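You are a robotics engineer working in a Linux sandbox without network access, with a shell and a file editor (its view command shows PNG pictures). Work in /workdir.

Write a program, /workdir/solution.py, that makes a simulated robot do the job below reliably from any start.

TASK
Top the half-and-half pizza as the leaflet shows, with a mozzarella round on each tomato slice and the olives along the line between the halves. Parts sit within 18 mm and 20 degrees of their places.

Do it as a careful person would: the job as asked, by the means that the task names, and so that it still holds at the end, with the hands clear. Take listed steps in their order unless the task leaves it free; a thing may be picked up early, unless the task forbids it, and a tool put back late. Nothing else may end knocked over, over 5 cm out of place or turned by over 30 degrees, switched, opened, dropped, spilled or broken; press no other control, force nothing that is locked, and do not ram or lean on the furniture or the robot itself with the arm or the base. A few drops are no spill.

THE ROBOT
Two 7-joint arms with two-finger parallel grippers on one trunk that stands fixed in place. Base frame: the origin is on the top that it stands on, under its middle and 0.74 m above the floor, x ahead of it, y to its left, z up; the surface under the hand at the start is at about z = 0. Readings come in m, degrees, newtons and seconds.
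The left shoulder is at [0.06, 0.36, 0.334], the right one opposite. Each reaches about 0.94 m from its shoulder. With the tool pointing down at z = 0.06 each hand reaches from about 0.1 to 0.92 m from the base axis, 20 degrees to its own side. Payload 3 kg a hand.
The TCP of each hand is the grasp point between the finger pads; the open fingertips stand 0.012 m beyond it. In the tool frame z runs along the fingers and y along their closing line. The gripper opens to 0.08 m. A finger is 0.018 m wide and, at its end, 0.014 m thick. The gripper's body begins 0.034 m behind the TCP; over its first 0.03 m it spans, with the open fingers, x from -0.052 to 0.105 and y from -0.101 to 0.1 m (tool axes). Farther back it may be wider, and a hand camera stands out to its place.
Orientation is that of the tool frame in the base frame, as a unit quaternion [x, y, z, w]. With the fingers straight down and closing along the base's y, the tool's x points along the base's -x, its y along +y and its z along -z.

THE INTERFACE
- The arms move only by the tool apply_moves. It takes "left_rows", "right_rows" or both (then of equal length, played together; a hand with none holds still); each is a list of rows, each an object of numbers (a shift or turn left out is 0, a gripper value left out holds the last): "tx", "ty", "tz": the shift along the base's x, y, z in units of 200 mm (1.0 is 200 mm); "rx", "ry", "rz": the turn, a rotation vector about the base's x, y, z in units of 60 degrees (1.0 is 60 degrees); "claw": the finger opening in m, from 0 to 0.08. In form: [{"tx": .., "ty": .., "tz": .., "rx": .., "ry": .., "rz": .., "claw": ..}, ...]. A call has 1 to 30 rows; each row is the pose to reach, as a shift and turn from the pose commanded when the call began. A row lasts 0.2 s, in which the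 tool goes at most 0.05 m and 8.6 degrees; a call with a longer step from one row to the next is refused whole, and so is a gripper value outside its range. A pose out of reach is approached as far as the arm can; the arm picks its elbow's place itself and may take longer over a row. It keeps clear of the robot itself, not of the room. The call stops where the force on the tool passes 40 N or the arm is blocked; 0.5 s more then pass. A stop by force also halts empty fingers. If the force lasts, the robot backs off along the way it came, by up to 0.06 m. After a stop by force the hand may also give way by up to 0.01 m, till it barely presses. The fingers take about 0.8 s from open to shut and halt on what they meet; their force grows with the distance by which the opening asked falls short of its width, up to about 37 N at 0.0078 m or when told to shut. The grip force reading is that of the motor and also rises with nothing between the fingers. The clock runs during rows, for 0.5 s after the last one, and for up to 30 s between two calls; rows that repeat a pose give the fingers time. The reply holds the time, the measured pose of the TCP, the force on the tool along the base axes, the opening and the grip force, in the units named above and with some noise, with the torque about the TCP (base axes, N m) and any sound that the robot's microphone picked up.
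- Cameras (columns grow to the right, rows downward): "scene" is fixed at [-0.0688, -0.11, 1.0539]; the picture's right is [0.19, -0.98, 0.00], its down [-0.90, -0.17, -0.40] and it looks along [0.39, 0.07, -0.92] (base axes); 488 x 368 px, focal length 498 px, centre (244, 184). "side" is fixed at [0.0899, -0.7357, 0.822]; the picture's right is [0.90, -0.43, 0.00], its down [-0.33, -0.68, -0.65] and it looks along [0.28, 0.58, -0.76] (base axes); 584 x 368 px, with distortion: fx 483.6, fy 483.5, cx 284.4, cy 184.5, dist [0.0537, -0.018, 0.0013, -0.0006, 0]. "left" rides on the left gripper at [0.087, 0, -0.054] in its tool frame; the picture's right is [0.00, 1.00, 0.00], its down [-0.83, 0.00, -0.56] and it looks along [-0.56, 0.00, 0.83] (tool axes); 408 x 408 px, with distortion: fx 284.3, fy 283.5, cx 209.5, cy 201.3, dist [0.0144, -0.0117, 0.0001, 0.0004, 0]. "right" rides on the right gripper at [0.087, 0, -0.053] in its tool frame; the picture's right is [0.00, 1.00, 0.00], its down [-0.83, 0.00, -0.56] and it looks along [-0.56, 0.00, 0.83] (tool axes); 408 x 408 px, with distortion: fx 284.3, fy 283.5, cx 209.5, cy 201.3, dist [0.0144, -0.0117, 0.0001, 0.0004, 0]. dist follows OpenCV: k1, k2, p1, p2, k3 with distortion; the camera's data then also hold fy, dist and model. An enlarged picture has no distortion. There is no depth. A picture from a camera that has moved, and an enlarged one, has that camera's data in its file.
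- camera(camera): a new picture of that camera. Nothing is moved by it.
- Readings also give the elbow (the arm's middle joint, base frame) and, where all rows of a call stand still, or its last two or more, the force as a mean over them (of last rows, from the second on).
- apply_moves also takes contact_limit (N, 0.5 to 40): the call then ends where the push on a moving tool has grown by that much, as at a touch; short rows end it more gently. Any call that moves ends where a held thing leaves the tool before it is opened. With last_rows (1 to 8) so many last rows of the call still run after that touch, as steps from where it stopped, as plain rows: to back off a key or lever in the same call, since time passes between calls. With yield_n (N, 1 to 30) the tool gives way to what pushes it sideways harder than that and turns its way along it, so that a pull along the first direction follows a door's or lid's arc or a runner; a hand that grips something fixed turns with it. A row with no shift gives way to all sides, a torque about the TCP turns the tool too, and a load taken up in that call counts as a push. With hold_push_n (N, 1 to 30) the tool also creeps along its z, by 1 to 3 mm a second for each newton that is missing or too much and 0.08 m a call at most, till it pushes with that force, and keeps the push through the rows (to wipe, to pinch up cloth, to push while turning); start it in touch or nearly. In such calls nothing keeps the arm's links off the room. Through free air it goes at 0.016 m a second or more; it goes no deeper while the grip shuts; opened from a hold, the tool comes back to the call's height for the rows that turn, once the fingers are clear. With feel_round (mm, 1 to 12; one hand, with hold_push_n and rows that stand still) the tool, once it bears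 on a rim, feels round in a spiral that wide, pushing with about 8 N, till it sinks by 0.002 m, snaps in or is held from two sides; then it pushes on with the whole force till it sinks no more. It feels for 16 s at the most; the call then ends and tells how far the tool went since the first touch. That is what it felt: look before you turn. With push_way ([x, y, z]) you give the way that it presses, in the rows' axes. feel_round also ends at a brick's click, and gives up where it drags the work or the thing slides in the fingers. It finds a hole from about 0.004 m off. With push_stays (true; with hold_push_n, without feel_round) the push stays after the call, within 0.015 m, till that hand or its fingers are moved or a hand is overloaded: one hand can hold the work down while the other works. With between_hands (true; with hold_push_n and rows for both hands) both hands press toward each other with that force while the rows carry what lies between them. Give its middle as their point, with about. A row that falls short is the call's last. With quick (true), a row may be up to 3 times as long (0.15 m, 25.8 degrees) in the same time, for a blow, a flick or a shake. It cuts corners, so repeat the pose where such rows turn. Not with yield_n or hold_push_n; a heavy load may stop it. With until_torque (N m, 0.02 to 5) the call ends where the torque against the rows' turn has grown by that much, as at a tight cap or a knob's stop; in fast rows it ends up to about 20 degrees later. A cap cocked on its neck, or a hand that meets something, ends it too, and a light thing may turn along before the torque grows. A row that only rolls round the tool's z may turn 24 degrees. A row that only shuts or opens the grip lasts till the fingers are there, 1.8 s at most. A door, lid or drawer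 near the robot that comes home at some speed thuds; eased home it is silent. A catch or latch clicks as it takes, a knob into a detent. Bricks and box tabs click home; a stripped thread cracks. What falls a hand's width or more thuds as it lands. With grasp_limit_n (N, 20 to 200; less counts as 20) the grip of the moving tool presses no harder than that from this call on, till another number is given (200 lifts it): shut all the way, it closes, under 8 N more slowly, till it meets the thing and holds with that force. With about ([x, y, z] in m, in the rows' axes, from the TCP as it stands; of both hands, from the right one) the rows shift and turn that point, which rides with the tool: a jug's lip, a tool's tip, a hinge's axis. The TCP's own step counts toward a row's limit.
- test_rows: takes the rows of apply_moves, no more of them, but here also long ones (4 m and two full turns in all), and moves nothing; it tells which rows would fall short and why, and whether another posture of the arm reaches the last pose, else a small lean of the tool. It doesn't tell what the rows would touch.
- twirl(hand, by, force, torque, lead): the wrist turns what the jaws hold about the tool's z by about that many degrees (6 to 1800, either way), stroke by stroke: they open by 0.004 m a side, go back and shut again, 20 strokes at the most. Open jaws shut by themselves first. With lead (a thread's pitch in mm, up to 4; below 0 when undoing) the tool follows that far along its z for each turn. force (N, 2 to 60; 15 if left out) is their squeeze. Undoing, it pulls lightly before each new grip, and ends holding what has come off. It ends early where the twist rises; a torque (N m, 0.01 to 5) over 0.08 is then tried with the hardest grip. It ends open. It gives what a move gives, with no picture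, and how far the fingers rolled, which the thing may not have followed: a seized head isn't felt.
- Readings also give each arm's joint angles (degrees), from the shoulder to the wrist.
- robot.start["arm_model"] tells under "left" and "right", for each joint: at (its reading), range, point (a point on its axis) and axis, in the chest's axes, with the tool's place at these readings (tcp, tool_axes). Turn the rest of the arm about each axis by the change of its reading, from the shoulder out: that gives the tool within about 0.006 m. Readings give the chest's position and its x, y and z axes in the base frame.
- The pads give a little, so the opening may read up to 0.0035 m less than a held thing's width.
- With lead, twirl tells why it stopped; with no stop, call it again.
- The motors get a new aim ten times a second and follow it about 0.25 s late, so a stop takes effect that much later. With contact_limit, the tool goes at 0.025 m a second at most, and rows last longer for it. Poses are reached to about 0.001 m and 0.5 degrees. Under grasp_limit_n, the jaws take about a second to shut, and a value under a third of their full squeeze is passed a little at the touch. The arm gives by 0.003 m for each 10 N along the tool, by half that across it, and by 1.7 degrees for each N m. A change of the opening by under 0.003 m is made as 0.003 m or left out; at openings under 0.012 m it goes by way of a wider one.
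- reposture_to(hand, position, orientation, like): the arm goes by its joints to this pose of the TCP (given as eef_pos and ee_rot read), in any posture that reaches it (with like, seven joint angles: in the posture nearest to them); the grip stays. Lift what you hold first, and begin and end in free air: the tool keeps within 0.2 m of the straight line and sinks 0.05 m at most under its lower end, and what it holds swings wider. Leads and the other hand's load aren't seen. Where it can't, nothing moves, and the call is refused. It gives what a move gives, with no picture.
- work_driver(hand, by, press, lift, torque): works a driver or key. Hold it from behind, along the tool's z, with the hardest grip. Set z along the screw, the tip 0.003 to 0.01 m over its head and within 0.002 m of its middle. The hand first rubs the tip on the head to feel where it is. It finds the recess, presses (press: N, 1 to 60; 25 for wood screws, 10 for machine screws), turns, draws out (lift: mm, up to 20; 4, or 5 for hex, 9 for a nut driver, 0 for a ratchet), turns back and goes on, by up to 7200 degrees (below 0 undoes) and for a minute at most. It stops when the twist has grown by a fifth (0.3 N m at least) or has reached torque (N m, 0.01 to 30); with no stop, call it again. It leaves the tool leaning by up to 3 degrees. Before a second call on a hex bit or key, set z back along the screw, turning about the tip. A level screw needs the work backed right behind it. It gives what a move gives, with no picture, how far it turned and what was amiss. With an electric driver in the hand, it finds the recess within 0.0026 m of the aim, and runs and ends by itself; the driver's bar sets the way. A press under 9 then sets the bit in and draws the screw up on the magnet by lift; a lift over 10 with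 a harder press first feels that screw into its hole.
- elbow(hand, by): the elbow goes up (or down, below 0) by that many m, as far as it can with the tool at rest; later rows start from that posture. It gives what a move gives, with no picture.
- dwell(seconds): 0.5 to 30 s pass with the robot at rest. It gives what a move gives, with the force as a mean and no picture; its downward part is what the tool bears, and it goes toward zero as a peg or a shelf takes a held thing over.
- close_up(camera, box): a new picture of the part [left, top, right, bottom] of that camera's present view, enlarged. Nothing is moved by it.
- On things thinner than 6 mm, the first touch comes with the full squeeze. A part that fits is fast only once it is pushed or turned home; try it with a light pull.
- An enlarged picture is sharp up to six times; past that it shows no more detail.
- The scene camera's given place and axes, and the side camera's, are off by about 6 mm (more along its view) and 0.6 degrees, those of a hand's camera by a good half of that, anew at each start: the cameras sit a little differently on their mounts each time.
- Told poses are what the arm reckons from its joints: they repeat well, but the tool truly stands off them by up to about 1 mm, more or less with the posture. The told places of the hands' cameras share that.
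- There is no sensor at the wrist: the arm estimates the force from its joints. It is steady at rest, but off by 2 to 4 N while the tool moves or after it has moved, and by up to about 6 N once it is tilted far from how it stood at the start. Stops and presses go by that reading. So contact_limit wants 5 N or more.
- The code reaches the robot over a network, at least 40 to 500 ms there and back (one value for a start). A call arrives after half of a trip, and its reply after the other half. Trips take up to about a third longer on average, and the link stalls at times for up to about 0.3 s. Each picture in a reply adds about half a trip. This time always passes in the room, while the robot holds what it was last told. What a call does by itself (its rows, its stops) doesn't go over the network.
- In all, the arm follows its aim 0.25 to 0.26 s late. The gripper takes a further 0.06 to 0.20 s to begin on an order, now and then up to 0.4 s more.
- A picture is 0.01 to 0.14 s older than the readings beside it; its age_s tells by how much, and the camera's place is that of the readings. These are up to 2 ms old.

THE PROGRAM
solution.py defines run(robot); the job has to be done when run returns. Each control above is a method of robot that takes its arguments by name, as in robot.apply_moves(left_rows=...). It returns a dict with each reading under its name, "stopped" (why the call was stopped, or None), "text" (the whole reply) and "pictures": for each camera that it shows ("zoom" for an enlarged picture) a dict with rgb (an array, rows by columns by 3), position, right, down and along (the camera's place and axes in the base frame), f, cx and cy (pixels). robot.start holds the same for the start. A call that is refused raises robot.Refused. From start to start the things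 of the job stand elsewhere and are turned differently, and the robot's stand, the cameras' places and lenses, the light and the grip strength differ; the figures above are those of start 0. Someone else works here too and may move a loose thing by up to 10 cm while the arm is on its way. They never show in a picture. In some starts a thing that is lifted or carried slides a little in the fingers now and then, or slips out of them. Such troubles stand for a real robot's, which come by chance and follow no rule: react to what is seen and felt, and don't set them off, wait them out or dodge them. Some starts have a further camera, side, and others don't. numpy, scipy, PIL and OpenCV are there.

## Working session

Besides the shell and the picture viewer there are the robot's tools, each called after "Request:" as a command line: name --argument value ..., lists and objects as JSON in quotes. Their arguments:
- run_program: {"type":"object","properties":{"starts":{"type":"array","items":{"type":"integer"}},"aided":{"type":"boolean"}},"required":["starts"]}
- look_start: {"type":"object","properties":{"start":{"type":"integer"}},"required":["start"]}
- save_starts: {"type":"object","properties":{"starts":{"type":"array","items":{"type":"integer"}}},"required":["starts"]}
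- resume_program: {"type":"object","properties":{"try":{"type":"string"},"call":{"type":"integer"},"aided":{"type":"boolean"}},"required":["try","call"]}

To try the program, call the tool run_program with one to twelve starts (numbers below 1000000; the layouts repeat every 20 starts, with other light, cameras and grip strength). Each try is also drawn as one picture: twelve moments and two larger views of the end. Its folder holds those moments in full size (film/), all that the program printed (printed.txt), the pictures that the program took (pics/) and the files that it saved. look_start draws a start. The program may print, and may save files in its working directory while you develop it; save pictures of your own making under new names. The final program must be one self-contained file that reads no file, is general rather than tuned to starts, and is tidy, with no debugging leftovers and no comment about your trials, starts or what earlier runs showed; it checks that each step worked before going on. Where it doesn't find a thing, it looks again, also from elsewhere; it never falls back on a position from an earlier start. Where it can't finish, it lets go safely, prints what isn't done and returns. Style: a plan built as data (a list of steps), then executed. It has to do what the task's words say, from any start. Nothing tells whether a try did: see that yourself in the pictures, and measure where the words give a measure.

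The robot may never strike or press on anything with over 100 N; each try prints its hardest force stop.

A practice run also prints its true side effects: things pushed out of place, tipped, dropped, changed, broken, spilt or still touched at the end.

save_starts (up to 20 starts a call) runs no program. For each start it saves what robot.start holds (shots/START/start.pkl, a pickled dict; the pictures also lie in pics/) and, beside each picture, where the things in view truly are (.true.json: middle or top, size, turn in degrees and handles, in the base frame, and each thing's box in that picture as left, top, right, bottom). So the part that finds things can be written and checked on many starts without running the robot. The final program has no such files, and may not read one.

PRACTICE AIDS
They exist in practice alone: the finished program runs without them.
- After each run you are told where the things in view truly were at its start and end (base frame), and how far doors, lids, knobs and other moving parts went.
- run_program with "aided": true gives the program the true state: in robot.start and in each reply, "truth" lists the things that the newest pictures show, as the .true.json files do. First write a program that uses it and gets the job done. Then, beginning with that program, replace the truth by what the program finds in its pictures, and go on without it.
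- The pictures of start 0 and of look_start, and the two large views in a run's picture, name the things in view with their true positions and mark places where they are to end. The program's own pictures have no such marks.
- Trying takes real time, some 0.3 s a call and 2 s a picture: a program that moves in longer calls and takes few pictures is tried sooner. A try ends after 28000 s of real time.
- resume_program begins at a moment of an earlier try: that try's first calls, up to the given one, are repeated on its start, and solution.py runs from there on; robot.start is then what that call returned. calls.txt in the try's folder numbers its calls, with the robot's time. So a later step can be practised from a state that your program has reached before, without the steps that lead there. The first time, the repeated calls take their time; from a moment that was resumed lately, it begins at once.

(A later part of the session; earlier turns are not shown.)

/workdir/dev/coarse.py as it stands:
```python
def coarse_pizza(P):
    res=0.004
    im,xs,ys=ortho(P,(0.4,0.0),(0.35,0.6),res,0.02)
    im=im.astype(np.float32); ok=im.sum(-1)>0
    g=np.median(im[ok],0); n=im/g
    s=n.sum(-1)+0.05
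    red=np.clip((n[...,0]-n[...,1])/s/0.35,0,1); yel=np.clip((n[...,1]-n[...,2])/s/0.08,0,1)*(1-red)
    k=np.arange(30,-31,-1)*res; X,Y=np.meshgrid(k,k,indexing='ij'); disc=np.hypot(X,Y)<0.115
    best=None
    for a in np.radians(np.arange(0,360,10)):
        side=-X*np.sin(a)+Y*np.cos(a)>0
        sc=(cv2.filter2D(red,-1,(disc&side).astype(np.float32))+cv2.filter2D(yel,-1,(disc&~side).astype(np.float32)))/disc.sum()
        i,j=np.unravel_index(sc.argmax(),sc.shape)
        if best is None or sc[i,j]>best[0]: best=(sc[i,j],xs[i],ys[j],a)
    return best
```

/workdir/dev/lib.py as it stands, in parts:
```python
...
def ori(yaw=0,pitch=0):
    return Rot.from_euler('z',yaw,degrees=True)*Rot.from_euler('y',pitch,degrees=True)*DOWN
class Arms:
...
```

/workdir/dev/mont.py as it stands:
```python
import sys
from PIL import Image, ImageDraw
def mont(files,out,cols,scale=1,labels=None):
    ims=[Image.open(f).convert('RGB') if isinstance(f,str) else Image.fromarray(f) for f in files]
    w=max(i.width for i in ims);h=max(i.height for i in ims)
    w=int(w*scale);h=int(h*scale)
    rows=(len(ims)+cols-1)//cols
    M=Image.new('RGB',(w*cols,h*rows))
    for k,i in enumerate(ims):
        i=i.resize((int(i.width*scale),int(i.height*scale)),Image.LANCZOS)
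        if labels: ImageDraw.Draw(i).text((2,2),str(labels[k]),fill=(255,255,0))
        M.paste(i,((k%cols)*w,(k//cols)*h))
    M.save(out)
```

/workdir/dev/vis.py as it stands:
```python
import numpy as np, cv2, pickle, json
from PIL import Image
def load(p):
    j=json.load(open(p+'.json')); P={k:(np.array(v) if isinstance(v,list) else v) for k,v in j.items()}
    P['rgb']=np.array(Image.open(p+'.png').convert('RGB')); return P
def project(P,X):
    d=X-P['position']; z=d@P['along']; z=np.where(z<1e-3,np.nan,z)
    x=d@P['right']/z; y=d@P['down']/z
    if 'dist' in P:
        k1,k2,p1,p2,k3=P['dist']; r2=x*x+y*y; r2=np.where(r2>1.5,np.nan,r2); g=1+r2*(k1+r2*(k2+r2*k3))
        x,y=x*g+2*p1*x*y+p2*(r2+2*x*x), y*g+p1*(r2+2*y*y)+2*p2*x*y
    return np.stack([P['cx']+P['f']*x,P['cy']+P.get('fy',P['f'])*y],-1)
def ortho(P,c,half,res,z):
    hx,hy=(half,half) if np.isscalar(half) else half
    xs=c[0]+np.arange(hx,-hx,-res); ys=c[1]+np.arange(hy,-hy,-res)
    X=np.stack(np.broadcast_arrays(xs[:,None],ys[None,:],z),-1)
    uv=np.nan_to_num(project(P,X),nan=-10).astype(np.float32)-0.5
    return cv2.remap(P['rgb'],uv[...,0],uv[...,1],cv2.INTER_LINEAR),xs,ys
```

View /workdir/dev/m1.png

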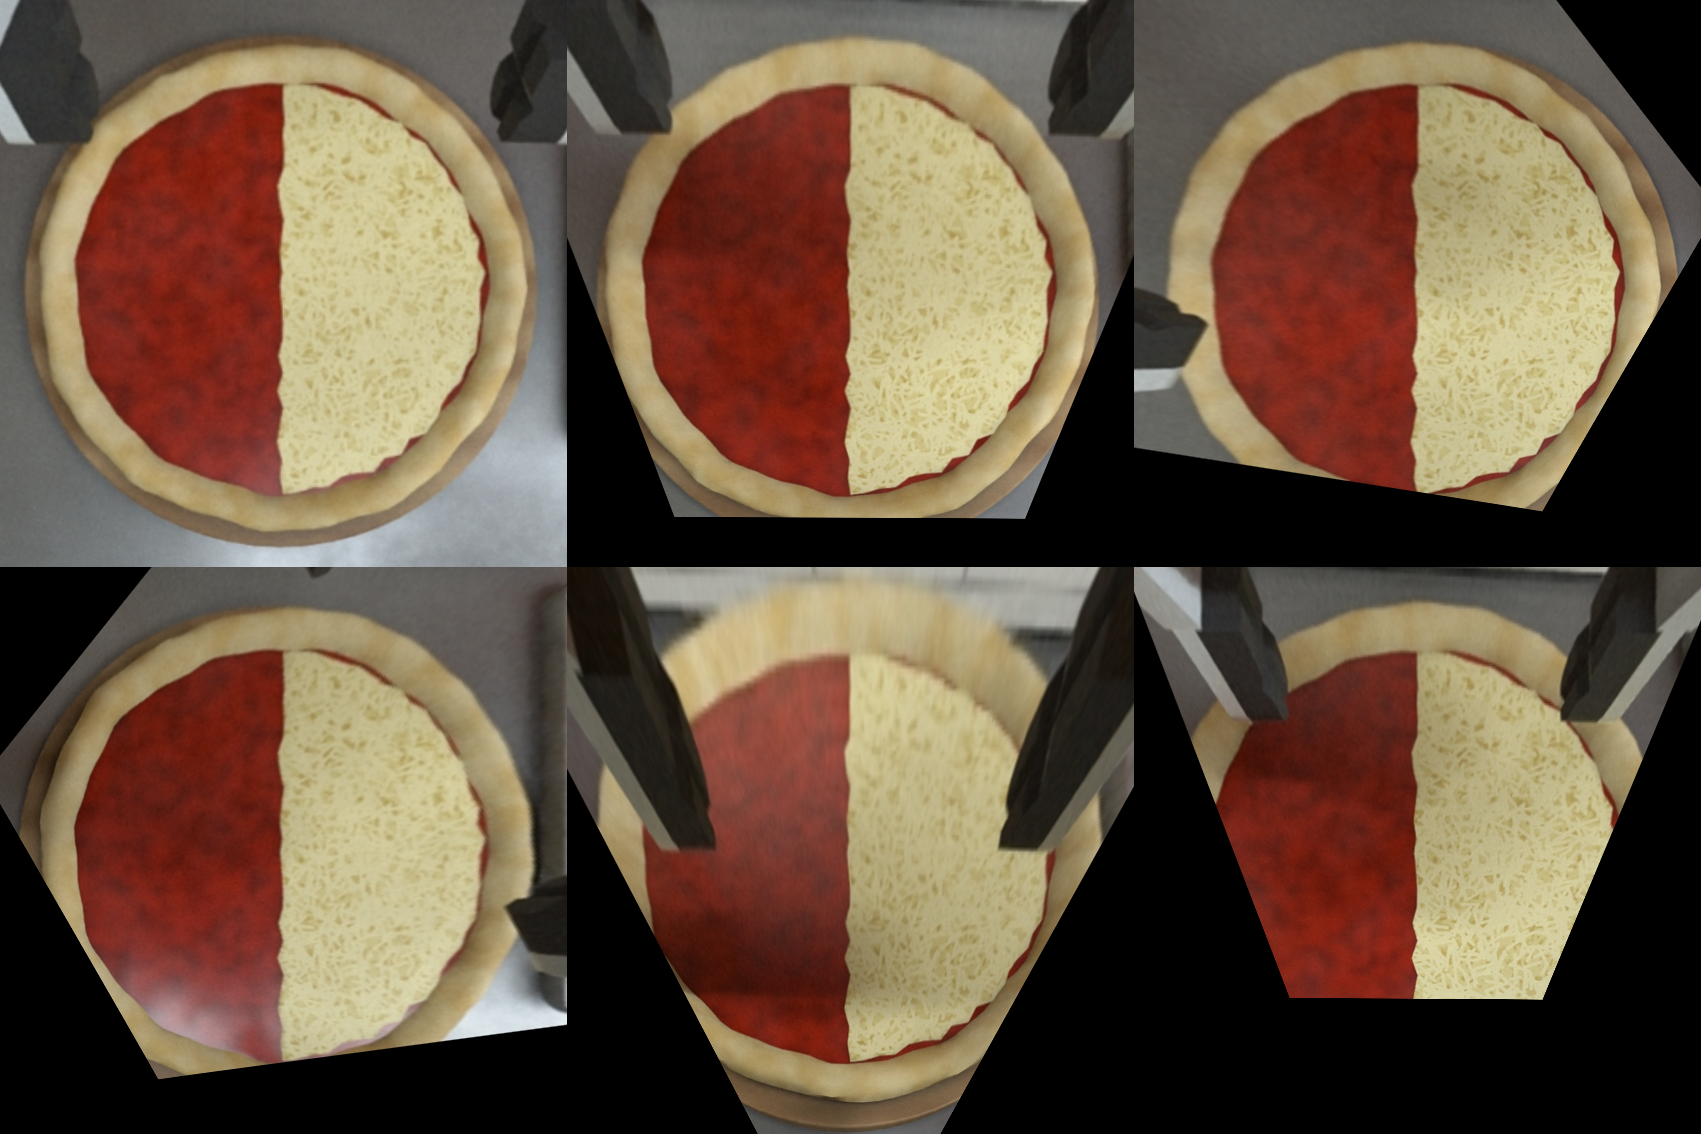

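```bash
cd /workdir/dev; cat > reg.py <<'E'
from vis import *
from mont import mont
from scipy.optimize import least_squares
Q,v=pickle.load(open('cal0.pkl','rb'))
c=(0.382,-0.092);res=0.0005
im,xs,ys=ortho(Q[0],c,0.16,res,v[6])
L=np.array(Image.open('../runs/005_start0/pics/003_zoom.png').convert('RGB'))[::-1,::-1].copy()
def red(a):
    a=a.astype(np.float32); return np.clip(((a[...,0]-a[...,1])/(a.sum(-1)+10)-0.1)/0.15,0,1)
A=red(im);B=red(L)
# initial: leaflet centre (208,202), inner radius 133
s=133/(0.123/res); a=np.radians(1.8)
H=np.array([[s*np.cos(a),-s*np.sin(a),0],[s*np.sin(a),s*np.cos(a),0],[0,0,1.]]); H[:2,2]=np.array([207,202])-H[:2,:2]@[318,327]
H=H.astype(np.float32)
Y,X=np.mgrid[:640,:640]; r=np.hypot(X-318,Y-327)*res
m=((r>0.116)&(r<0.14))|((abs(X-318)<14)&(r>0.015)&(r<0.075))
for g in (15,7,3):
    mb=cv2.warpPerspective(m.astype(np.uint8),H,(408,408))
    cc,H=cv2.findTransformECC(A,B,H,cv2.MOTION_HOMOGRAPHY,(3,200,1e-7),mb,g); print(cc)
W=cv2.warpPerspective(L,H,(640,640),flags=cv2.WARP_INVERSE_MAP|cv2.INTER_CUBIC)
o=(W//2+im//2)
Image.fromarray(W).save('leaf_rect.png')
# circle fit of the sauce/crust edge
pts=[]
for t in np.radians(np.arange(0,360,2)):
    rr=np.arange(0.135,0.11,-0.00025); px=318+rr/res*np.cos(t); py=327+rr/res*np.sin(t)
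    vv=cv2.remap(A,px[None].astype(np.float32),py[None].astype(np.float32),1)[0]
    if (vv>0.5).any(): k=np.argmax(vv>0.5); pts.append((px[k],py[k]))
pts=np.array(pts)
f=least_squares(lambda q:np.hypot(*(pts-q[:2]).T)-q[2],[318,327,246]); print(f.x,f.x[2]*res,np.abs(f.fun).max()*res,len(pts)); cx,cy=f.x[:2]
print('centre',xs[0]-cy*res,ys[0]-cx*res)
gm=cv2.GaussianBlur(W.astype(np.float32),(0,0),1.5); G=np.sqrt((cv2.Sobel(gm,-1,1,0)**2+cv2.Sobel(gm,-1,0,1)**2).sum(-1))
init={'cal':(0.02,[(240,112),(282,162),(281,228),(237,279)]),'mus':(0.0145,[(221,151),(242,194),(219,235)]),'tom':(0.023,[(147,111),(102,158),(99,223),(139,274)]),'moz':(0.015,[(147,111),(102,158),(99,223),(139,274)]),'oli':(0.01,[(194,94),(191,193),(187,294)])}
for k,(R,ps) in init.items():
    for p in ps:
        q=np.linalg.inv(H)@[407-p[0]/.95,407-p[1]/.95,1]; q=q[:2]/q[2]
        t=np.linspace(0,6.28,90); best=max((cv2.remap(G,(q[0]+dx+rr/res*np.cos(t))[None].astype(np.float32),(q[1]+dy+rr/res*np.sin(t))[None].astype(np.float32),1).mean(),dx,dy,rr) for dx in np.arange(-6,6.1,.5) for dy in np.arange(-6,6.1,.5) for rr in R+np.arange(-.002,.0021,.0005))
        u=q+best[1:3]; x,y=-(u[1]-cy)*res,-(u[0]-cx)*res
        print(k,'%.4f %.4f  r=%.4f ang=%.1f rad %.4f'%(x,y,np.hypot(x,y),np.degrees(np.arctan2(y,x)),best[3]))
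        cv2.circle(o,tuple(np.round(u).astype(int)),int(best[3]/res),(0,255,0))
mont([im,W,o],'m1.png',3)
E
python3 reg.py
```

```text
0.9736587301810903
0.9773245157194693
0.9773559241885449
[316.92039823 324.50230339 246.6589148 ] 0.12332945739848175 0.002245478226324849 139
centre 0.37974884830617484 -0.09046019911604158
cal -0.0805 0.0477  r=0.0936 ang=149.4 rad 0.0180
cal -0.0314 0.0883  r=0.0938 ang=109.6 rad 0.0180
cal 0.0324 0.0881  r=0.0938 ang=69.8 rad 0.0180
cal 0.0811 0.0468  r=0.0936 ang=30.0 rad 0.0180
mus -0.0406 0.0293  r=0.0500 ang=144.2 rad 0.0135
mus 0.0002 0.0502  r=0.0502 ang=89.7 rad 0.0135
mus 0.0410 0.0290  r=0.0502 ang=35.3 rad 0.0135
tom -0.0796 -0.0452  r=0.0915 ang=-150.4 rad 0.0235
tom -0.0317 -0.0860  r=0.0917 ang=-110.2 rad 0.0235
tom 0.0313 -0.0862  r=0.0917 ang=-70.1 rad 0.0235
tom 0.0794 -0.0458  r=0.0916 ang=-30.0 rad 0.0235
moz -0.0796 -0.0452  r=0.0915 ang=-150.4 rad 0.0135
moz -0.0317 -0.0860  r=0.0917 ang=-110.2 rad 0.0135
moz 0.0313 -0.0862  r=0.0917 ang=-70.1 rad 0.0135
moz 0.0794 -0.0458  r=0.0916 ang=-30.0 rad 0.0135
oli -0.0968 0.0006  r=0.0968 ang=179.6 rad 0.0095
oli 0.0012 0.0003  r=0.0012 ang=16.2 rad 0.0095
oli 0.0986 -0.0001  r=0.0986 ang=-0.1 rad 0.0095
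```

View /workdir/dev/m1.png

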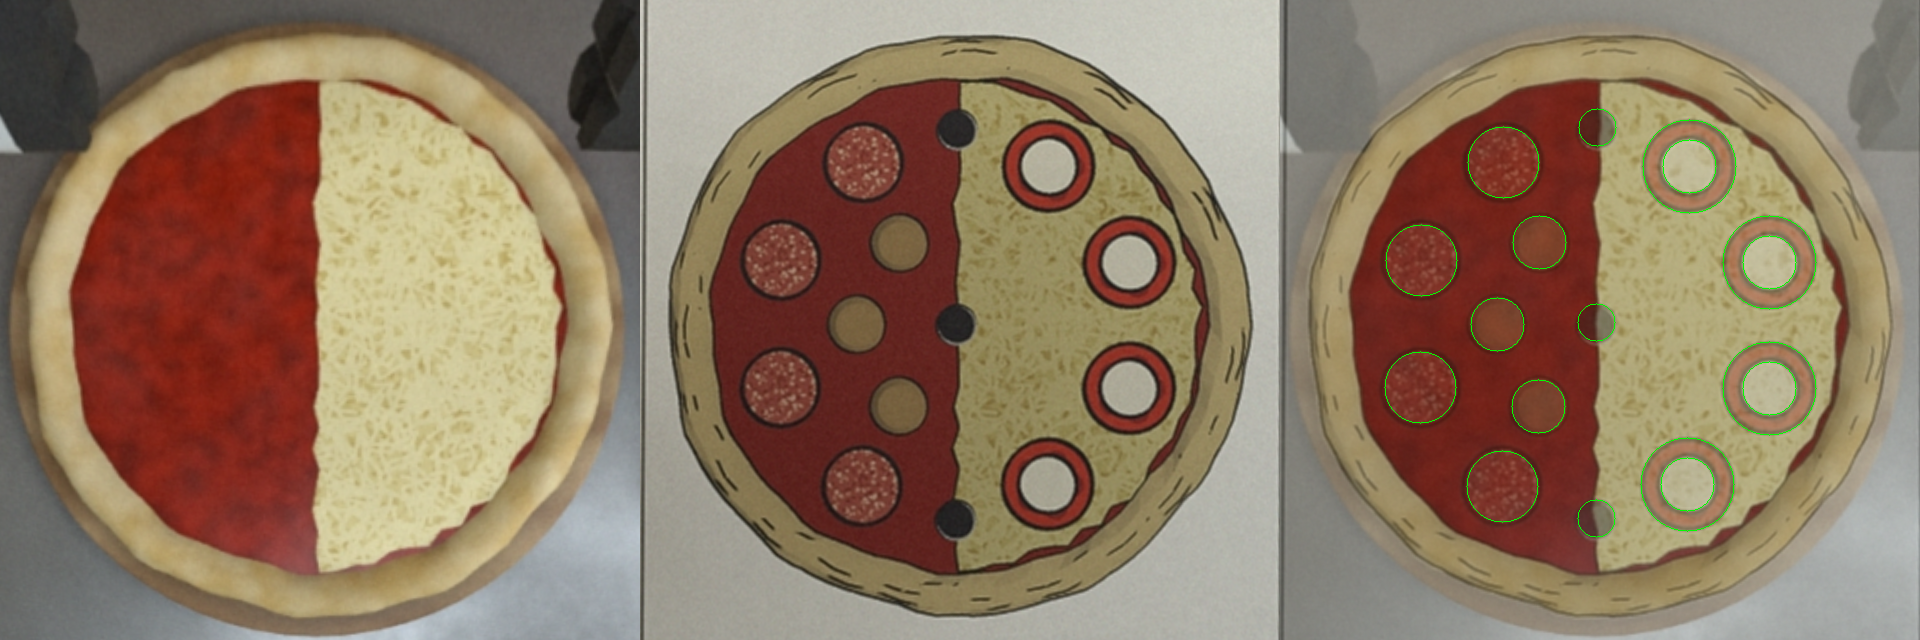

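```bash
cd /workdir/dev; cat > leafcmp.py <<'E'
from vis import *
from mont import mont
import glob
ref=np.array(Image.open('../runs/005_start0/pics/004_zoom.png').convert('RGB'))[::-1,::-1].copy()
ref=cv2.resize(ref,None,fx=.5,fy=.5,interpolation=cv2.INTER_AREA)
sift=cv2.SIFT_create(contrastThreshold=0.02)
k0,d0=sift.detectAndCompute(cv2.resize(ref,None,fx=2,fy=2),None)
out=[]
for i in range(20):
    best=None
    for f in glob.glob(f'../runs/004_start{i}/pics/*zoom.png')+glob.glob(f'../shots/{i}/pics/*.png'):
        im=np.array(Image.open(f).convert('RGB')); im=cv2.resize(im,None,fx=3,fy=3,interpolation=cv2.INTER_CUBIC)
        k,d=sift.detectAndCompute(im,None)
        mm=[a for a,b in cv2.BFMatcher().knnMatch(d0,d,k=2) if a.distance<0.75*b.distance]
        if len(mm)<8: continue
        H,inl=cv2.findHomography(np.array([k[m.trainIdx].pt for m in mm]),np.array([k0[m.queryIdx].pt for m in mm]),cv2.RANSAC,3)
        if H is not None and (best is None or inl.sum()>best[0]): best=(inl.sum(),cv2.warpPerspective(im,H,(408,408))[70:350,125:365])
    out.append(best[1])
mont(out,'m1.png',10,0.8,labels=range(20))
E
python3 leafcmp.py
cd ..; cat dev/lib.py dev/vis.py dev/coarse.py > solution.py; cat >> solution.py <<'E'
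def run(robot):
    A=Arms(robot)
    T=robot.start['truth']
    if isinstance(T,dict): print(list(T)); T=T['things']
    x,y=0.3797,-0.0897
    A.go(left=([0.36,y+0.33,0.28],ori()),right=([0.36,y-0.33,0.28],ori()))
    def rep(tag,h):
        r=A.last; print(tag,r[h+'_eef_pos'],r[h+'_force'],r[h+'_gripper_width'],r[h+'_grip_force'],r['stopped'])
    for name,h,w,up,tx,ty,lift in [('calabresa slice','left',0.04,0.0015,0.0805,0.0465,0),('mushroom cap','left',0.029,0.0015,0,0.049,0),('tomato slice','right',0.046,0.0015,0.08,-0.046,0),('mozzarella round','right',0.03,0.002,0.08,-0.046,0.009),('black olive','right',0.02,0.004,0,0,0)]:
        t=[t for t in T if t['name']==name][0]; p=np.array(t['centre']); R=ori(0)
        def go(xy,z,**k): return A.go(**{h:([xy[0],xy[1],z],R)},**k)
        go(p,0.1,claw=w+0.012,extra=2); robot.camera(camera=h)
        go(p,0.04,extra=1); robot.camera(camera=h)
        z=0.004+0.012+up
        go(p,z,step=0.008,extra=2); rep(name+' down',h)
        for c in (w+0.006,w+0.003,w,w-0.003):
            go(p,z,claw=c,extra=2); rep('  close %.4f'%c,h)
        go(p,0.1,step=0.02,extra=1); rep('  up',h); robot.camera(camera=h)
        q=(x+tx,y+ty)
        go(q,0.1,extra=1); rep('  over',h); robot.camera(camera=h)
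        z=0.0227+lift+0.012+up
        go(q,z+0.004,step=0.015,extra=1)
        for dz in (0.002,0.001,0,-0.001,-0.002):
            go(q,z+dz,extra=2); rep('  dz %.3f'%dz,h)
        go(q,z,claw=w+0.006,extra=2); rep('  open',h)
        go(q,0.1,step=0.02,extra=1); r=robot.camera(camera=h)
        go((0.33,y+(0.3 if h=='left' else -0.3)),0.12)
    A.go(right=([x,y,0.22],ori(0,25)),claw=0.08,extra=1); robot.camera(camera='right')
    A.go(right=([0.36,y-0.33,0.28],ori()))
E
```

```text
(no output)
```

View /workdir/dev/m1.png

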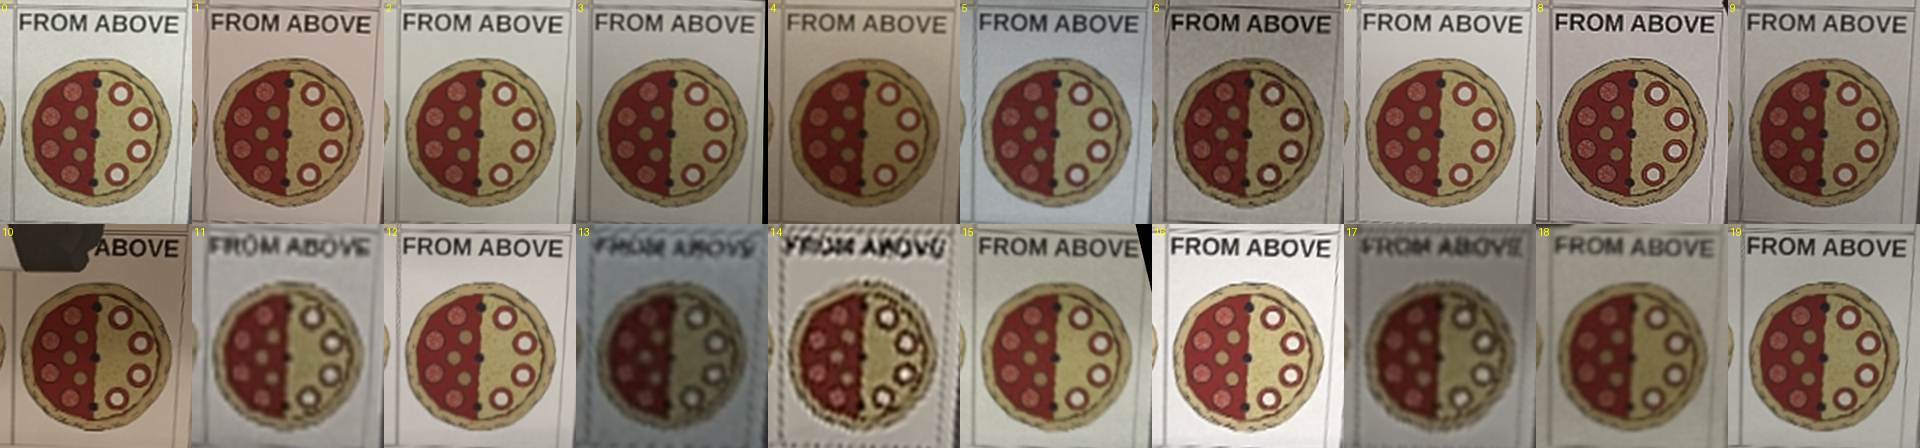

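Request:
run_program --starts '[0]' --aided true

```text
start 0: the program ran to its end; ended at 154 s after 119 calls; force stops 0; side effects: none; picture: runs/006_start0/film.png
truly, at the start (base frame, m): calabresa slice middle [0.241, 0.284, 0.009], turned -168.0 degrees; calabresa slice middle [0.306, 0.287, 0.009], turned -107.0 degrees; calabresa slice middle [0.366, 0.29, 0.009], turned -92.0 degrees; calabresa slice middle [0.43, 0.295, 0.009], turned -121.0 degrees; mushroom cap middle [0.27, 0.187, 0.012], turned -157.0 degrees; mushroom cap middle [0.342, 0.189, 0.012], turned 16.0 degrees; mushroom cap middle [0.409, 0.192, 0.012], turned 34.0 degrees; tomato slice middle [0.329, -0.437, 0.009], turned 135.0 degrees; tomato slice middle [0.39, -0.434, 0.009], turned -159.0 degrees; tomato slice middle [0.449, -0.433, 0.009], turned -82.0 degrees; tomato slice middle [0.513, -0.434, 0.009], turned -109.0 degrees; mozzarella round middle [0.328, -0.375, 0.01], turned -68.0 degrees; mozzarella round middle [0.391, -0.375, 0.01], turned -149.0 degrees; mozzarella round middle [0.452, -0.375, 0.01], turned 73.0 degrees; mozzarella round middle [0.514, -0.375, 0.01], turned 2.0 degrees; black olive middle [0.358, -0.321, 0.014], turned -131.0 degrees
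truly, at the end (base frame, m): calabresa slice middle [0.241, 0.284, 0.009], turned -168.0 degrees; calabresa slice middle [0.306, 0.287, 0.009], turned -107.0 degrees; calabresa slice middle [0.366, 0.29, 0.009], turned -92.0 degrees; calabresa slice middle [0.43, 0.295, 0.009], turned -121.0 degrees; mushroom cap middle [0.27, 0.187, 0.012], turned -157.0 degrees; mushroom cap middle [0.342, 0.189, 0.012], turned 16.0 degrees; mushroom cap middle [0.409, 0.192, 0.012], turned 34.0 degrees; tomato slice middle [0.459, -0.135, 0.026], turned 135.0 degrees; tomato slice middle [0.39, -0.434, 0.009], turned -159.0 degrees; tomato slice middle [0.449, -0.433, 0.009], turned -82.0 degrees; tomato slice middle [0.513, -0.434, 0.009], turned -109.0 degrees; mozzarella round middle [0.459, -0.136, 0.037], turned -68.0 degrees; mozzarella round middle [0.391, -0.375, 0.01], turned -149.0 degrees; mozzarella round middle [0.452, -0.375, 0.01], turned 73.0 degrees; mozzarella round middle [0.514, -0.375, 0.01], turned 2.0 degrees; black olive middle [0.38, -0.09, 0.032], turned -131.0 degrees
one
  close 0.0460 [0.3289, -0.4372, 0.0171] [0.2, 0.4, -0.3] 0.046 0.1 None
  close 0.0430 [0.3289, -0.4372, 0.0172] [0.4, 0.3, 0.2] 0.0432 1.0 None
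  up [0.3288, -0.4368, 0.1001] [-0.6, 1.3, 0.7] 0.0432 0.9 None
  over [0.4594, -0.1357, 0.0998] [-0.2, 1.2, 0.1] 0.0432 0.5 None
  dz 0.002 [0.4598, -0.1358, 0.0377] [-0.1, 0.0, -0.2] 0.0432 0.8 None
  dz 0.001 [0.4594, -0.1356, 0.0369] [-0.2, -0.6, -0.5] 0.0432 0.5 None
  dz 0.000 [0.4593, -0.1356, 0.0357] [-0.6, 0.2, -0.1] 0.0432 0.9 None
  dz -0.001 [0.4596, -0.1358, 0.0347] [-0.7, -0.1, 0.1] 0.0432 1.2 None
  dz -0.002 [0.4595, -0.1358, 0.0347] [-0.7, 0.1, 0.0] 0.0432 0.8 None
  open [0.4592, -0.1357, 0.0362] [-0.8, 0.5, 0.5] 0.0522 0.3 None
mozzarella round down [0.3277, -0.375, 0.0179] [-0.1, 0.5, 0.2] 0.0423 0.1 None
  close 0.0360 [0.3277, -0.375, 0.0179] [-0.1, 0.5, 0.0] 0.0362 0.1 None
  close 0.0330 [0.3277, -0.375, 0.0179] [0.0, 0.5, 0.2] 0.0333 0.0 None
  close 0.0300 [0.3277, -0.375, 0.0179] [0.0, 0.5, 0.0] 0.0302 0.1 None
  close 0.0270 [0.3277, -0.375, 0.0179] [-0.1, 0.4, 0.1] 0.028 6.1 None
  up [0.3272, -0.3748, 0.1003] [0.3, 1.1, 0.0] 0.028 5.2 None
  over [0.459, -0.1353, 0.0999] [0.5, 0.7, -0.3] 0.028 5.7 None
  dz 0.002 [0.4596, -0.136, 0.0475] [-0.8, 0.4, 0.3] 0.028 5.9 None
  dz 0.001 [0.4595, -0.136, 0.0464] [-0.3, 0.1, 0.3] 0.028 5.9 None
  dz 0.000 [0.4595, -0.136, 0.0455] [-0.2, 1.0, 0.7] 0.028 5.7 None
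  dz -0.001 [0.4594, -0.1361, 0.0443] [0.0, 0.5, 1.1] 0.028 5.7 None
  dz -0.002 [0.4594, -0.1361, 0.044] [0.1, 0.4, 2.1] 0.028 5.6 None
  open [0.4594, -0.1361, 0.0456] [-0.1, 0.4, 0.7] 0.036 0.0 None
black olive down [0.3577, -0.3209, 0.0198] [0.2, 0.8, 0.3] 0.032 0.0 None
  close 0.0260 [0.3577, -0.321, 0.0197] [0.1, 0.9, 0.4] 0.026 0.1 None
  close 0.0230 [0.3577, -0.321, 0.0197] [0.1, 0.9, 0.4] 0.023 0.1 None
  close 0.0200 [0.3577, -0.321, 0.0196] [0.1, 0.9, 0.4] 0.02 0.0 None
  close 0.0170 [0.3577, -0.321, 0.0197] [0.1, 1.0, 0.5] 0.0182 6.4 None
  up [0.358, -0.3212, 0.1004] [0.4, 1.2, 1.2] 0.0182 6.6 None
  over [0.3796, -0.0899, 0.0999] [0.4, 0.3, 0.4] 0.0182 6.6 None
  dz 0.002 [0.3796, -0.09, 0.0409] [-0.5, -0.3, 0.3] 0.0182 6.5 None
  dz 0.001 [0.3794, -0.09, 0.0394] [-0.8, 0.4, 0.5] 0.0182 6.6 None
  dz 0.000 [0.3794, -0.0899, 0.0386] [-0.5, 1.1, 0.3] 0.0182 6.2 None
  dz -0.001 [0.3793, -0.0902, 0.0377] [-0.3, 1.5, 0.1] 0.0182 6.4 None
  dz -0.002 [0.3792, -0.09, 0.0365] [-0.5, 1.3, 0.6] 0.0182 5.8 None
  open [0.3794, -0.09, 0.0385] [-0.3, 0.4, 0.2] 0.0262 0.0 None
```

```bash
cd /workdir/dev; head -36 ../runs/006_start0/printed.txt; python3 -c "
from mont import *
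import glob
f=sorted(glob.glob('../runs/006_start0/pics/*.png'))[4:]; print([x[-13:] for x in f])
mont(f[:25],'m1.png',5,0.8)
"
```

```text
calabresa slice down [0.294, 0.264, 0.1786] [1.8, -1.9, -1.1] 0.052 0.0 None
  close 0.0460 [0.294, 0.264, 0.1786] [1.8, -1.7, -1.2] 0.046 0.0 None
  close 0.0430 [0.294, 0.264, 0.1785] [1.6, -1.9, -1.3] 0.043 0.0 None
  close 0.0400 [0.294, 0.264, 0.1785] [1.9, -1.9, -1.3] 0.04 0.0 None
  close 0.0370 [0.294, 0.2641, 0.1785] [1.9, -1.9, -1.4] 0.037 0.1 None
  up [0.2938, 0.2642, 0.2613] [1.5, -1.5, -1.4] 0.037 0.0 None
  over [0.513, -0.0628, 0.261] [1.4, -1.3, -2.7] 0.037 0.0 None
  dz 0.002 [0.5132, -0.0628, 0.199] [0.6, -0.7, -0.4] 0.037 0.1 None
  dz 0.001 [0.5129, -0.0628, 0.1978] [2.3, -0.4, -0.9] 0.037 0.0 None
  dz 0.000 [0.513, -0.0627, 0.197] [1.7, -0.1, -2.1] 0.037 0.1 None
  dz -0.001 [0.513, -0.0627, 0.1958] [1.4, -0.2, -2.1] 0.037 0.0 None
  dz -0.002 [0.5131, -0.0629, 0.1948] [0.3, -0.1, -1.0] 0.037 0.0 None
  open [0.513, -0.0629, 0.1967] [1.8, -0.9, -2.0] 0.046 0.0 None
mushroom cap down [0.3231, 0.1673, 0.1788] [0.6, 0.3, -2.1] 0.041 0.1 None
  close 0.0350 [0.3231, 0.1674, 0.1788] [0.7, 0.7, -2.0] 0.035 0.1 None
  close 0.0320 [0.3231, 0.1674, 0.1787] [0.7, 0.5, -2.2] 0.032 0.1 None
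  close 0.0290 [0.3231, 0.1674, 0.1787] [0.6, 0.5, -2.2] 0.029 0.0 None
  close 0.0260 [0.3231, 0.1674, 0.1787] [0.7, 0.7, -2.2] 0.026 0.0 None
  up [0.3228, 0.1673, 0.2614] [1.2, -0.2, -1.9] 0.026 0.0 None
  over [0.4325, -0.0599, 0.2607] [1.2, 0.4, -1.5] 0.026 0.1 None
  dz 0.002 [0.4326, -0.0601, 0.1995] [1.9, -0.6, -1.8] 0.026 0.1 None
  dz 0.001 [0.4328, -0.0603, 0.1986] [1.2, 0.0, -1.6] 0.026 0.1 None
  dz 0.000 [0.4328, -0.0602, 0.1973] [1.3, -0.9, -1.9] 0.026 0.2 None
  dz -0.001 [0.4326, -0.0602, 0.1964] [0.8, -1.1, -1.8] 0.026 0.0 None
  dz -0.002 [0.4327, -0.0603, 0.1954] [0.9, -1.0, -2.4] 0.026 0.0 None
  open [0.4329, -0.0602, 0.1974] [0.5, -0.4, -2.5] 0.035 0.1 None
tomato slice down [0.329, -0.4371, 0.0172] [0.1, 0.4, -0.2] 0.058 0.1 None
  close 0.0520 [0.3289, -0.4372, 0.0172] [0.3, 0.4, -0.2] 0.052 0.0 None
  close 0.0490 [0.3289, -0.4372, 0.0172] [0.2, 0.4, -0.3] 0.049 0.1 None
  close 0.0460 [0.3289, -0.4372, 0.0171] [0.2, 0.4, -0.3] 0.046 0.1 None
  close 0.0430 [0.3289, -0.4372, 0.0172] [0.4, 0.3, 0.2] 0.0432 1.0 None
  up [0.3288, -0.4368, 0.1001] [-0.6, 1.3, 0.7] 0.0432 0.9 None
  over [0.4594, -0.1357, 0.0998] [-0.2, 1.2, 0.1] 0.0432 0.5 None
  dz 0.002 [0.4598, -0.1358, 0.0377] [-0.1, 0.0, -0.2] 0.0432 0.8 None
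  dz 0.001 [0.4594, -0.1356, 0.0369] [-0.2, -0.6, -0.5] 0.0432 0.5 None
  dz 0.000 [0.4593, -0.1356, 0.0357] [-0.6, 0.2, -0.1] 0.0432 0.9 None
['/004_left.png', '/006_left.png', '/014_left.png', '/017_left.png', '/028_left.png', '/031_left.png', '/034_left.png', '/042_left.png', '/045_left.png', '/056_left.png', '060_right.png', '062_right.png', '070_right.png', '073_right.png', '084_right.png', '087_right.png', '090_right.png', '098_right.png', '101_right.png', '111_right.png', '115_right.png', '117_right.png', '125_right.png', '128_right.png', '138_right.png', '142_right.png']
```

View /workdir/dev/m1.png

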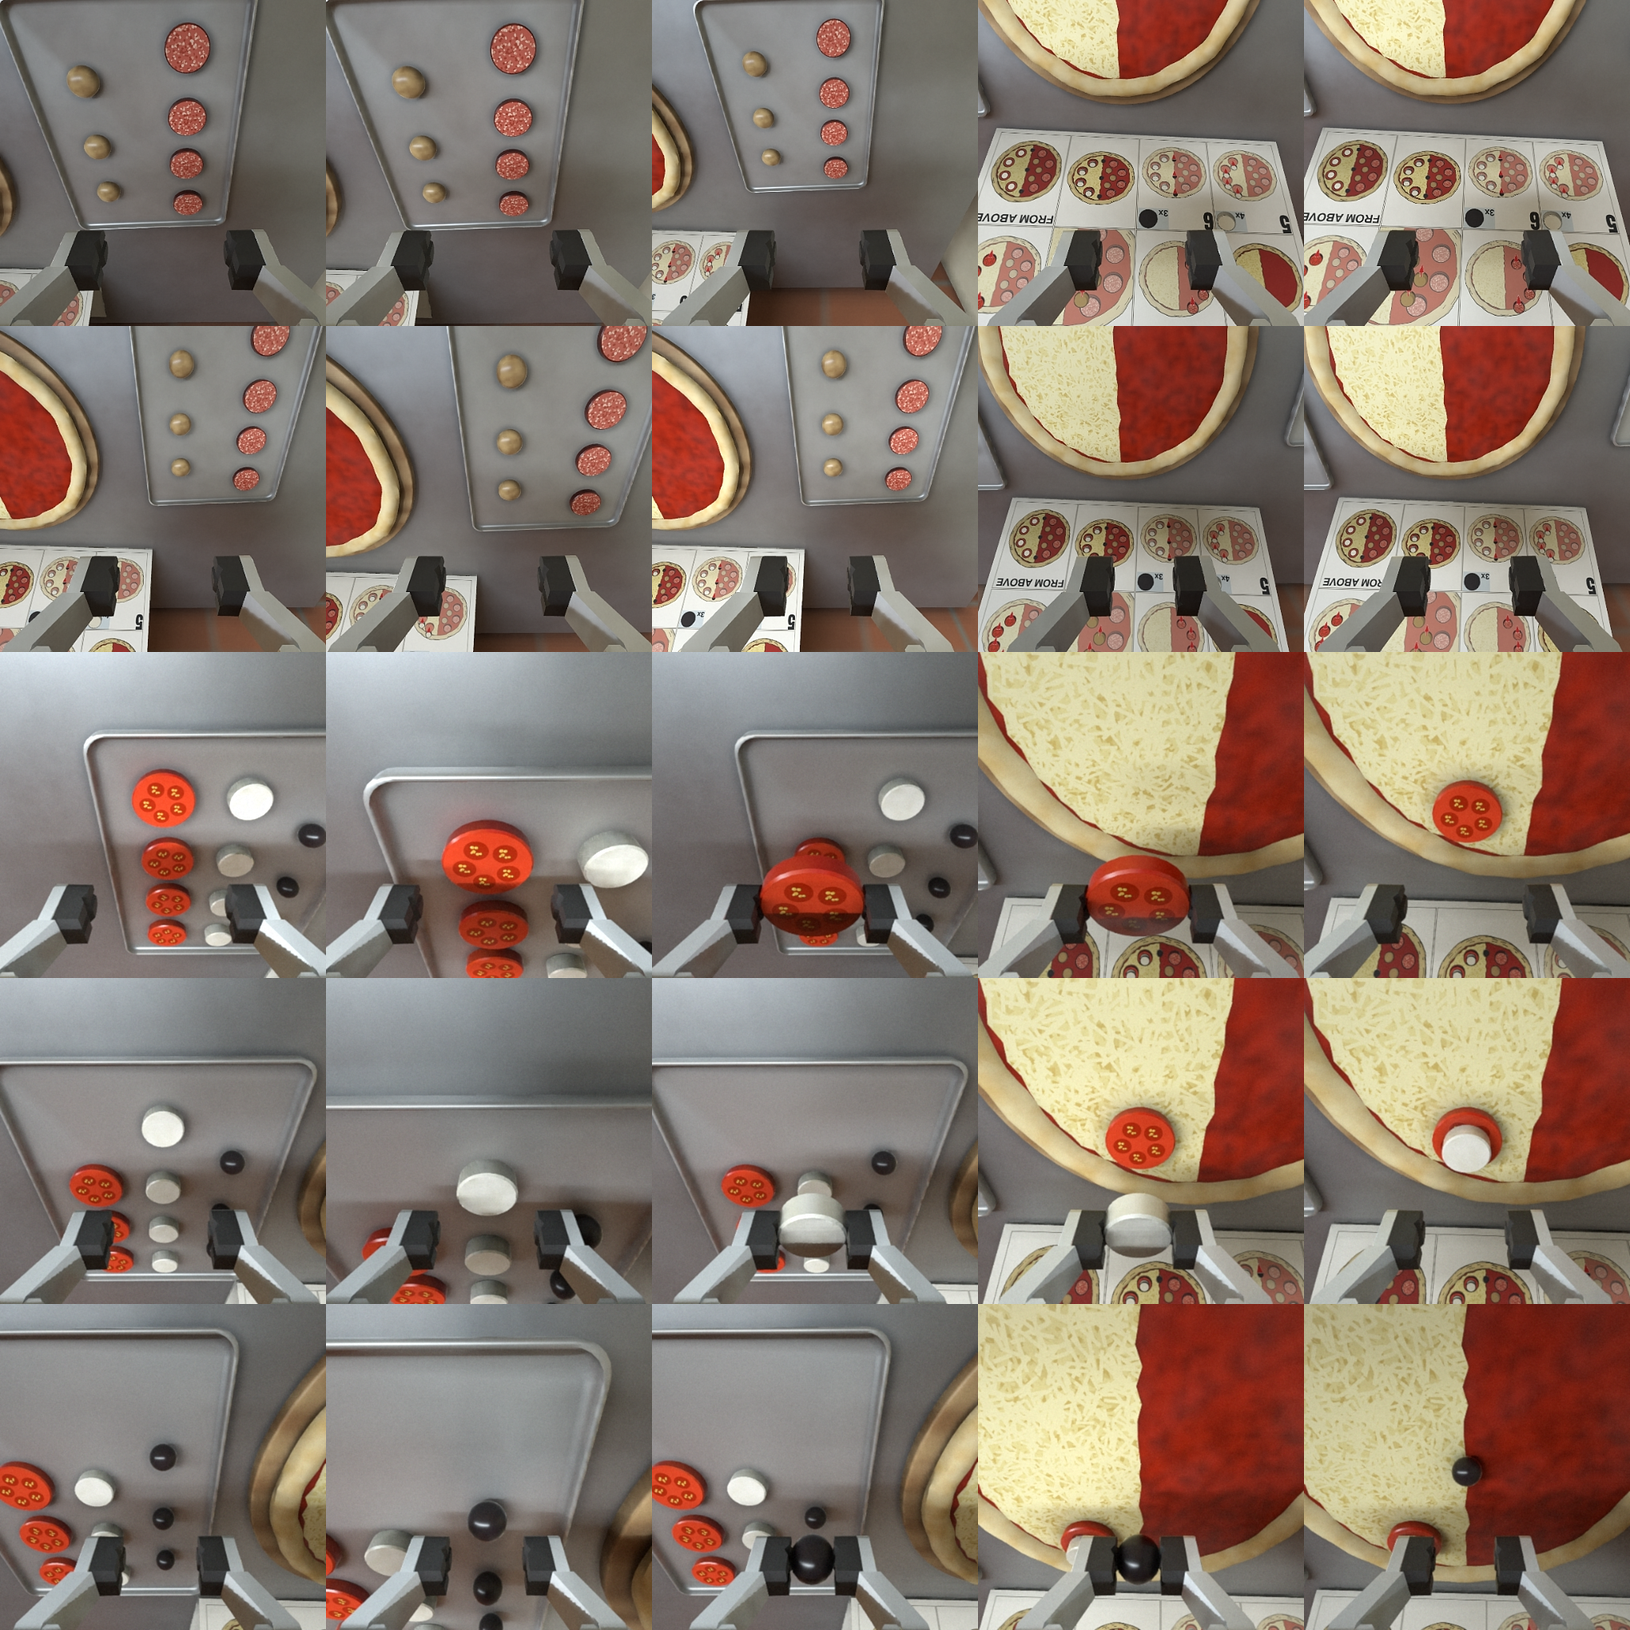

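```bash
cd /workdir; cat dev/lib.py > solution.py; cat >> solution.py <<'E'
def run(robot):
    A=Arms(robot)
    y=-0.09
    def short(r): print({k:v for k,v in r.items() if k not in('text','pictures','truth') and not k.startswith(('right','chest'))})
    A.go(left=([0.36,y+0.33,0.28],ori()),right=([0.36,y-0.33,0.28],ori()))
    def test(h,p,R):
        d=np.array(p)-A.cmd[h][0]; w=(R*A.cmd[h][1].inv()).as_rotvec(degrees=True)
        return robot.test_rows(**{h+'_rows':[dict(zip(('tx','ty','tz','rx','ry','rz'),map(float,np.r_[d/.2,w/60])))]})
    print(test('left',[0.241,0.284,0.1],ori()))
    for yaw in (0,60,90,-90,-135,135,180):
        print(yaw,test('left',[0.176,0.269,0.018],ori(yaw))['text'])
        print(yaw,'R',test('right',[0.176,0.269,0.018],ori(yaw))['text'])
    short(A.go(left=([0.241,0.284,0.1],ori()),extra=2))
E
```

```text
(no output)
```

Request:
run_program --starts '[0]'

```text
start 0: the program ran to its end; ended at 8 s after 17 calls; force stops 0; side effects: none; picture: runs/007_start0/film.png
truly, at the start (base frame, m): calabresa slice middle [0.241, 0.284, 0.009], turned -168.0 degrees; calabresa slice middle [0.306, 0.287, 0.009], turned -107.0 degrees; calabresa slice middle [0.366, 0.29, 0.009], turned -92.0 degrees; calabresa slice middle [0.43, 0.295, 0.009], turned -121.0 degrees; mushroom cap middle [0.27, 0.187, 0.012], turned -157.0 degrees; mushroom cap middle [0.342, 0.189, 0.012], turned 16.0 degrees; mushroom cap middle [0.409, 0.192, 0.012], turned 34.0 degrees; tomato slice middle [0.329, -0.437, 0.009], turned 135.0 degrees; tomato slice middle [0.39, -0.434, 0.009], turned -159.0 degrees; tomato slice middle [0.449, -0.433, 0.009], turned -82.0 degrees; tomato slice middle [0.513, -0.434, 0.009], turned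 -109.0 degrees; mozzarella round middle [0.328, -0.375, 0.01], turned -68.0 degrees; mozzarella round middle [0.391, -0.375, 0.01], turned -149.0 degrees; mozzarella round middle [0.452, -0.375, 0.01], turned 73.0 degrees; mozzarella round middle [0.514, -0.375, 0.01], turned 2.0 degrees; black olive middle [0.358, -0.321, 0.014], turned -131.0 degrees
truly, at the end (base frame, m): calabresa slice middle [0.241, 0.284, 0.009], turned -168.0 degrees; calabresa slice middle [0.306, 0.287, 0.009], turned -107.0 degrees; calabresa slice middle [0.366, 0.29, 0.009], turned -92.0 degrees; calabresa slice middle [0.43, 0.295, 0.009], turned -121.0 degrees; mushroom cap middle [0.27, 0.187, 0.012], turned -157.0 degrees; mushroom cap middle [0.342, 0.189, 0.012], turned 16.0 degrees; mushroom cap middle [0.409, 0.192, 0.012], turned 34.0 degrees; tomato slice middle [0.329, -0.437, 0.009], turned 135.0 degrees; tomato slice middle [0.39, -0.434, 0.009], turned -159.0 degrees; tomato slice middle [0.449, -0.433, 0.009], turned -82.0 degrees; tomato slice middle [0.513, -0.434, 0.009], turned -109.0 degrees; mozzarella round middle [0.328, -0.375, 0.01], turned -68.0 degrees; mozzarella round middle [0.391, -0.375, 0.01], turned -149.0 degrees; mozzarella round middle [0.452, -0.375, 0.01], turned 73.0 degrees; mozzarella round middle [0.514, -0.375, 0.01], turned 2.0 degrees; black olive middle [0.358, -0.321, 0.014], turned -131.0 degrees
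the tool turned by [21.0, 21.0, 0.0] degrees about the base axes)
-90 left hand would fall short: row 1 (row 1: joint 2, 4 at its end (1 is at the shoulder); short by 0.193 m and 54.0 degrees; no clear posture reaches the last pose from here; it does with the tool turned by [21.0, 21.0, 0.0] degrees about the base axes)
-90 R right hand would fall short: row 1 (row 1: the arm would meet the robot's body; short by 0.105 m and 12.0 degrees; no clear posture reaches the last pose from here; it does with the tool turned by [21.0, 21.0, 0.0] degrees about the base axes)
-135 left hand would fall short: row 1 (row 1: joint 2, 4 at its end (1 is at the shoulder); short by 0.194 m and 81.0 degrees; no clear posture reaches the last pose from here)
-135 R right hand would fall short: row 1 (row 1: the arm would meet the robot's body; short by 0.227 m and 41.0 degrees; no clear posture reaches the last pose from here)
135 left hand would fall short: row 1 (row 1: joint 2, 4 at its end (1 is at the shoulder); short by 0.194 m and 81.0 degrees; no clear posture reaches the last pose from here; it does with the tool turned by [0.0, 15.0, 0.0] degrees about the base axes)
135 R right hand would fall short: row 1 (row 1: the arm would meet the robot's body; short by 0.015 m and 3.0 degrees; no clear posture reaches the last pose from here; it does with the tool turned by [11.0, 11.0, 0.0] degrees about the base axes)
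180 left hand would fall short: row 1 (row 1: joint 2, 4 at its end (1 is at the shoulder); short by 0.194 m and 108.0 degrees; no clear posture reaches the last pose from here; it does with the tool turned by [0.0, 15.0, 0.0] degrees about the base axes)
180 R right hand would fall short: row 1 (row 1: the arm would meet the robot's body; short by 0.026 m and 6.0 degrees; no clear posture reaches the last pose from here; it does with the tool turned by [0.0, 15.0, 0.0] degrees about the base axes)
{'stopped': None, 'clock': 8.3, 'left_eef_pos': [0.2941, 0.2646, 0.1801], 'left_ee_rot': [0.003, 1.0, -0.002, 0.002], 'left_force': [1.9, -1.4, -2.3], 'left_ft_torque': [0.1, 0.22, 0.06], 'left_gripper_width': 0.08, 'left_grip_force': 0.1, 'left_joint angles': [-33.7, -93.4, 76.0, 173.9, 76.7, 94.8, -28.0], 'left_elbow': [-0.1592, 0.1179, 0.3349], 'left hand out of reach, approached as far as the arm can': 'row 4 (row 4: joint 4 at its end (1 is at the shoulder); short by 0.024 m and 0.0 degrees)', "left joints allow a turn about the tool's z of": [180.0, -10.0]}
```

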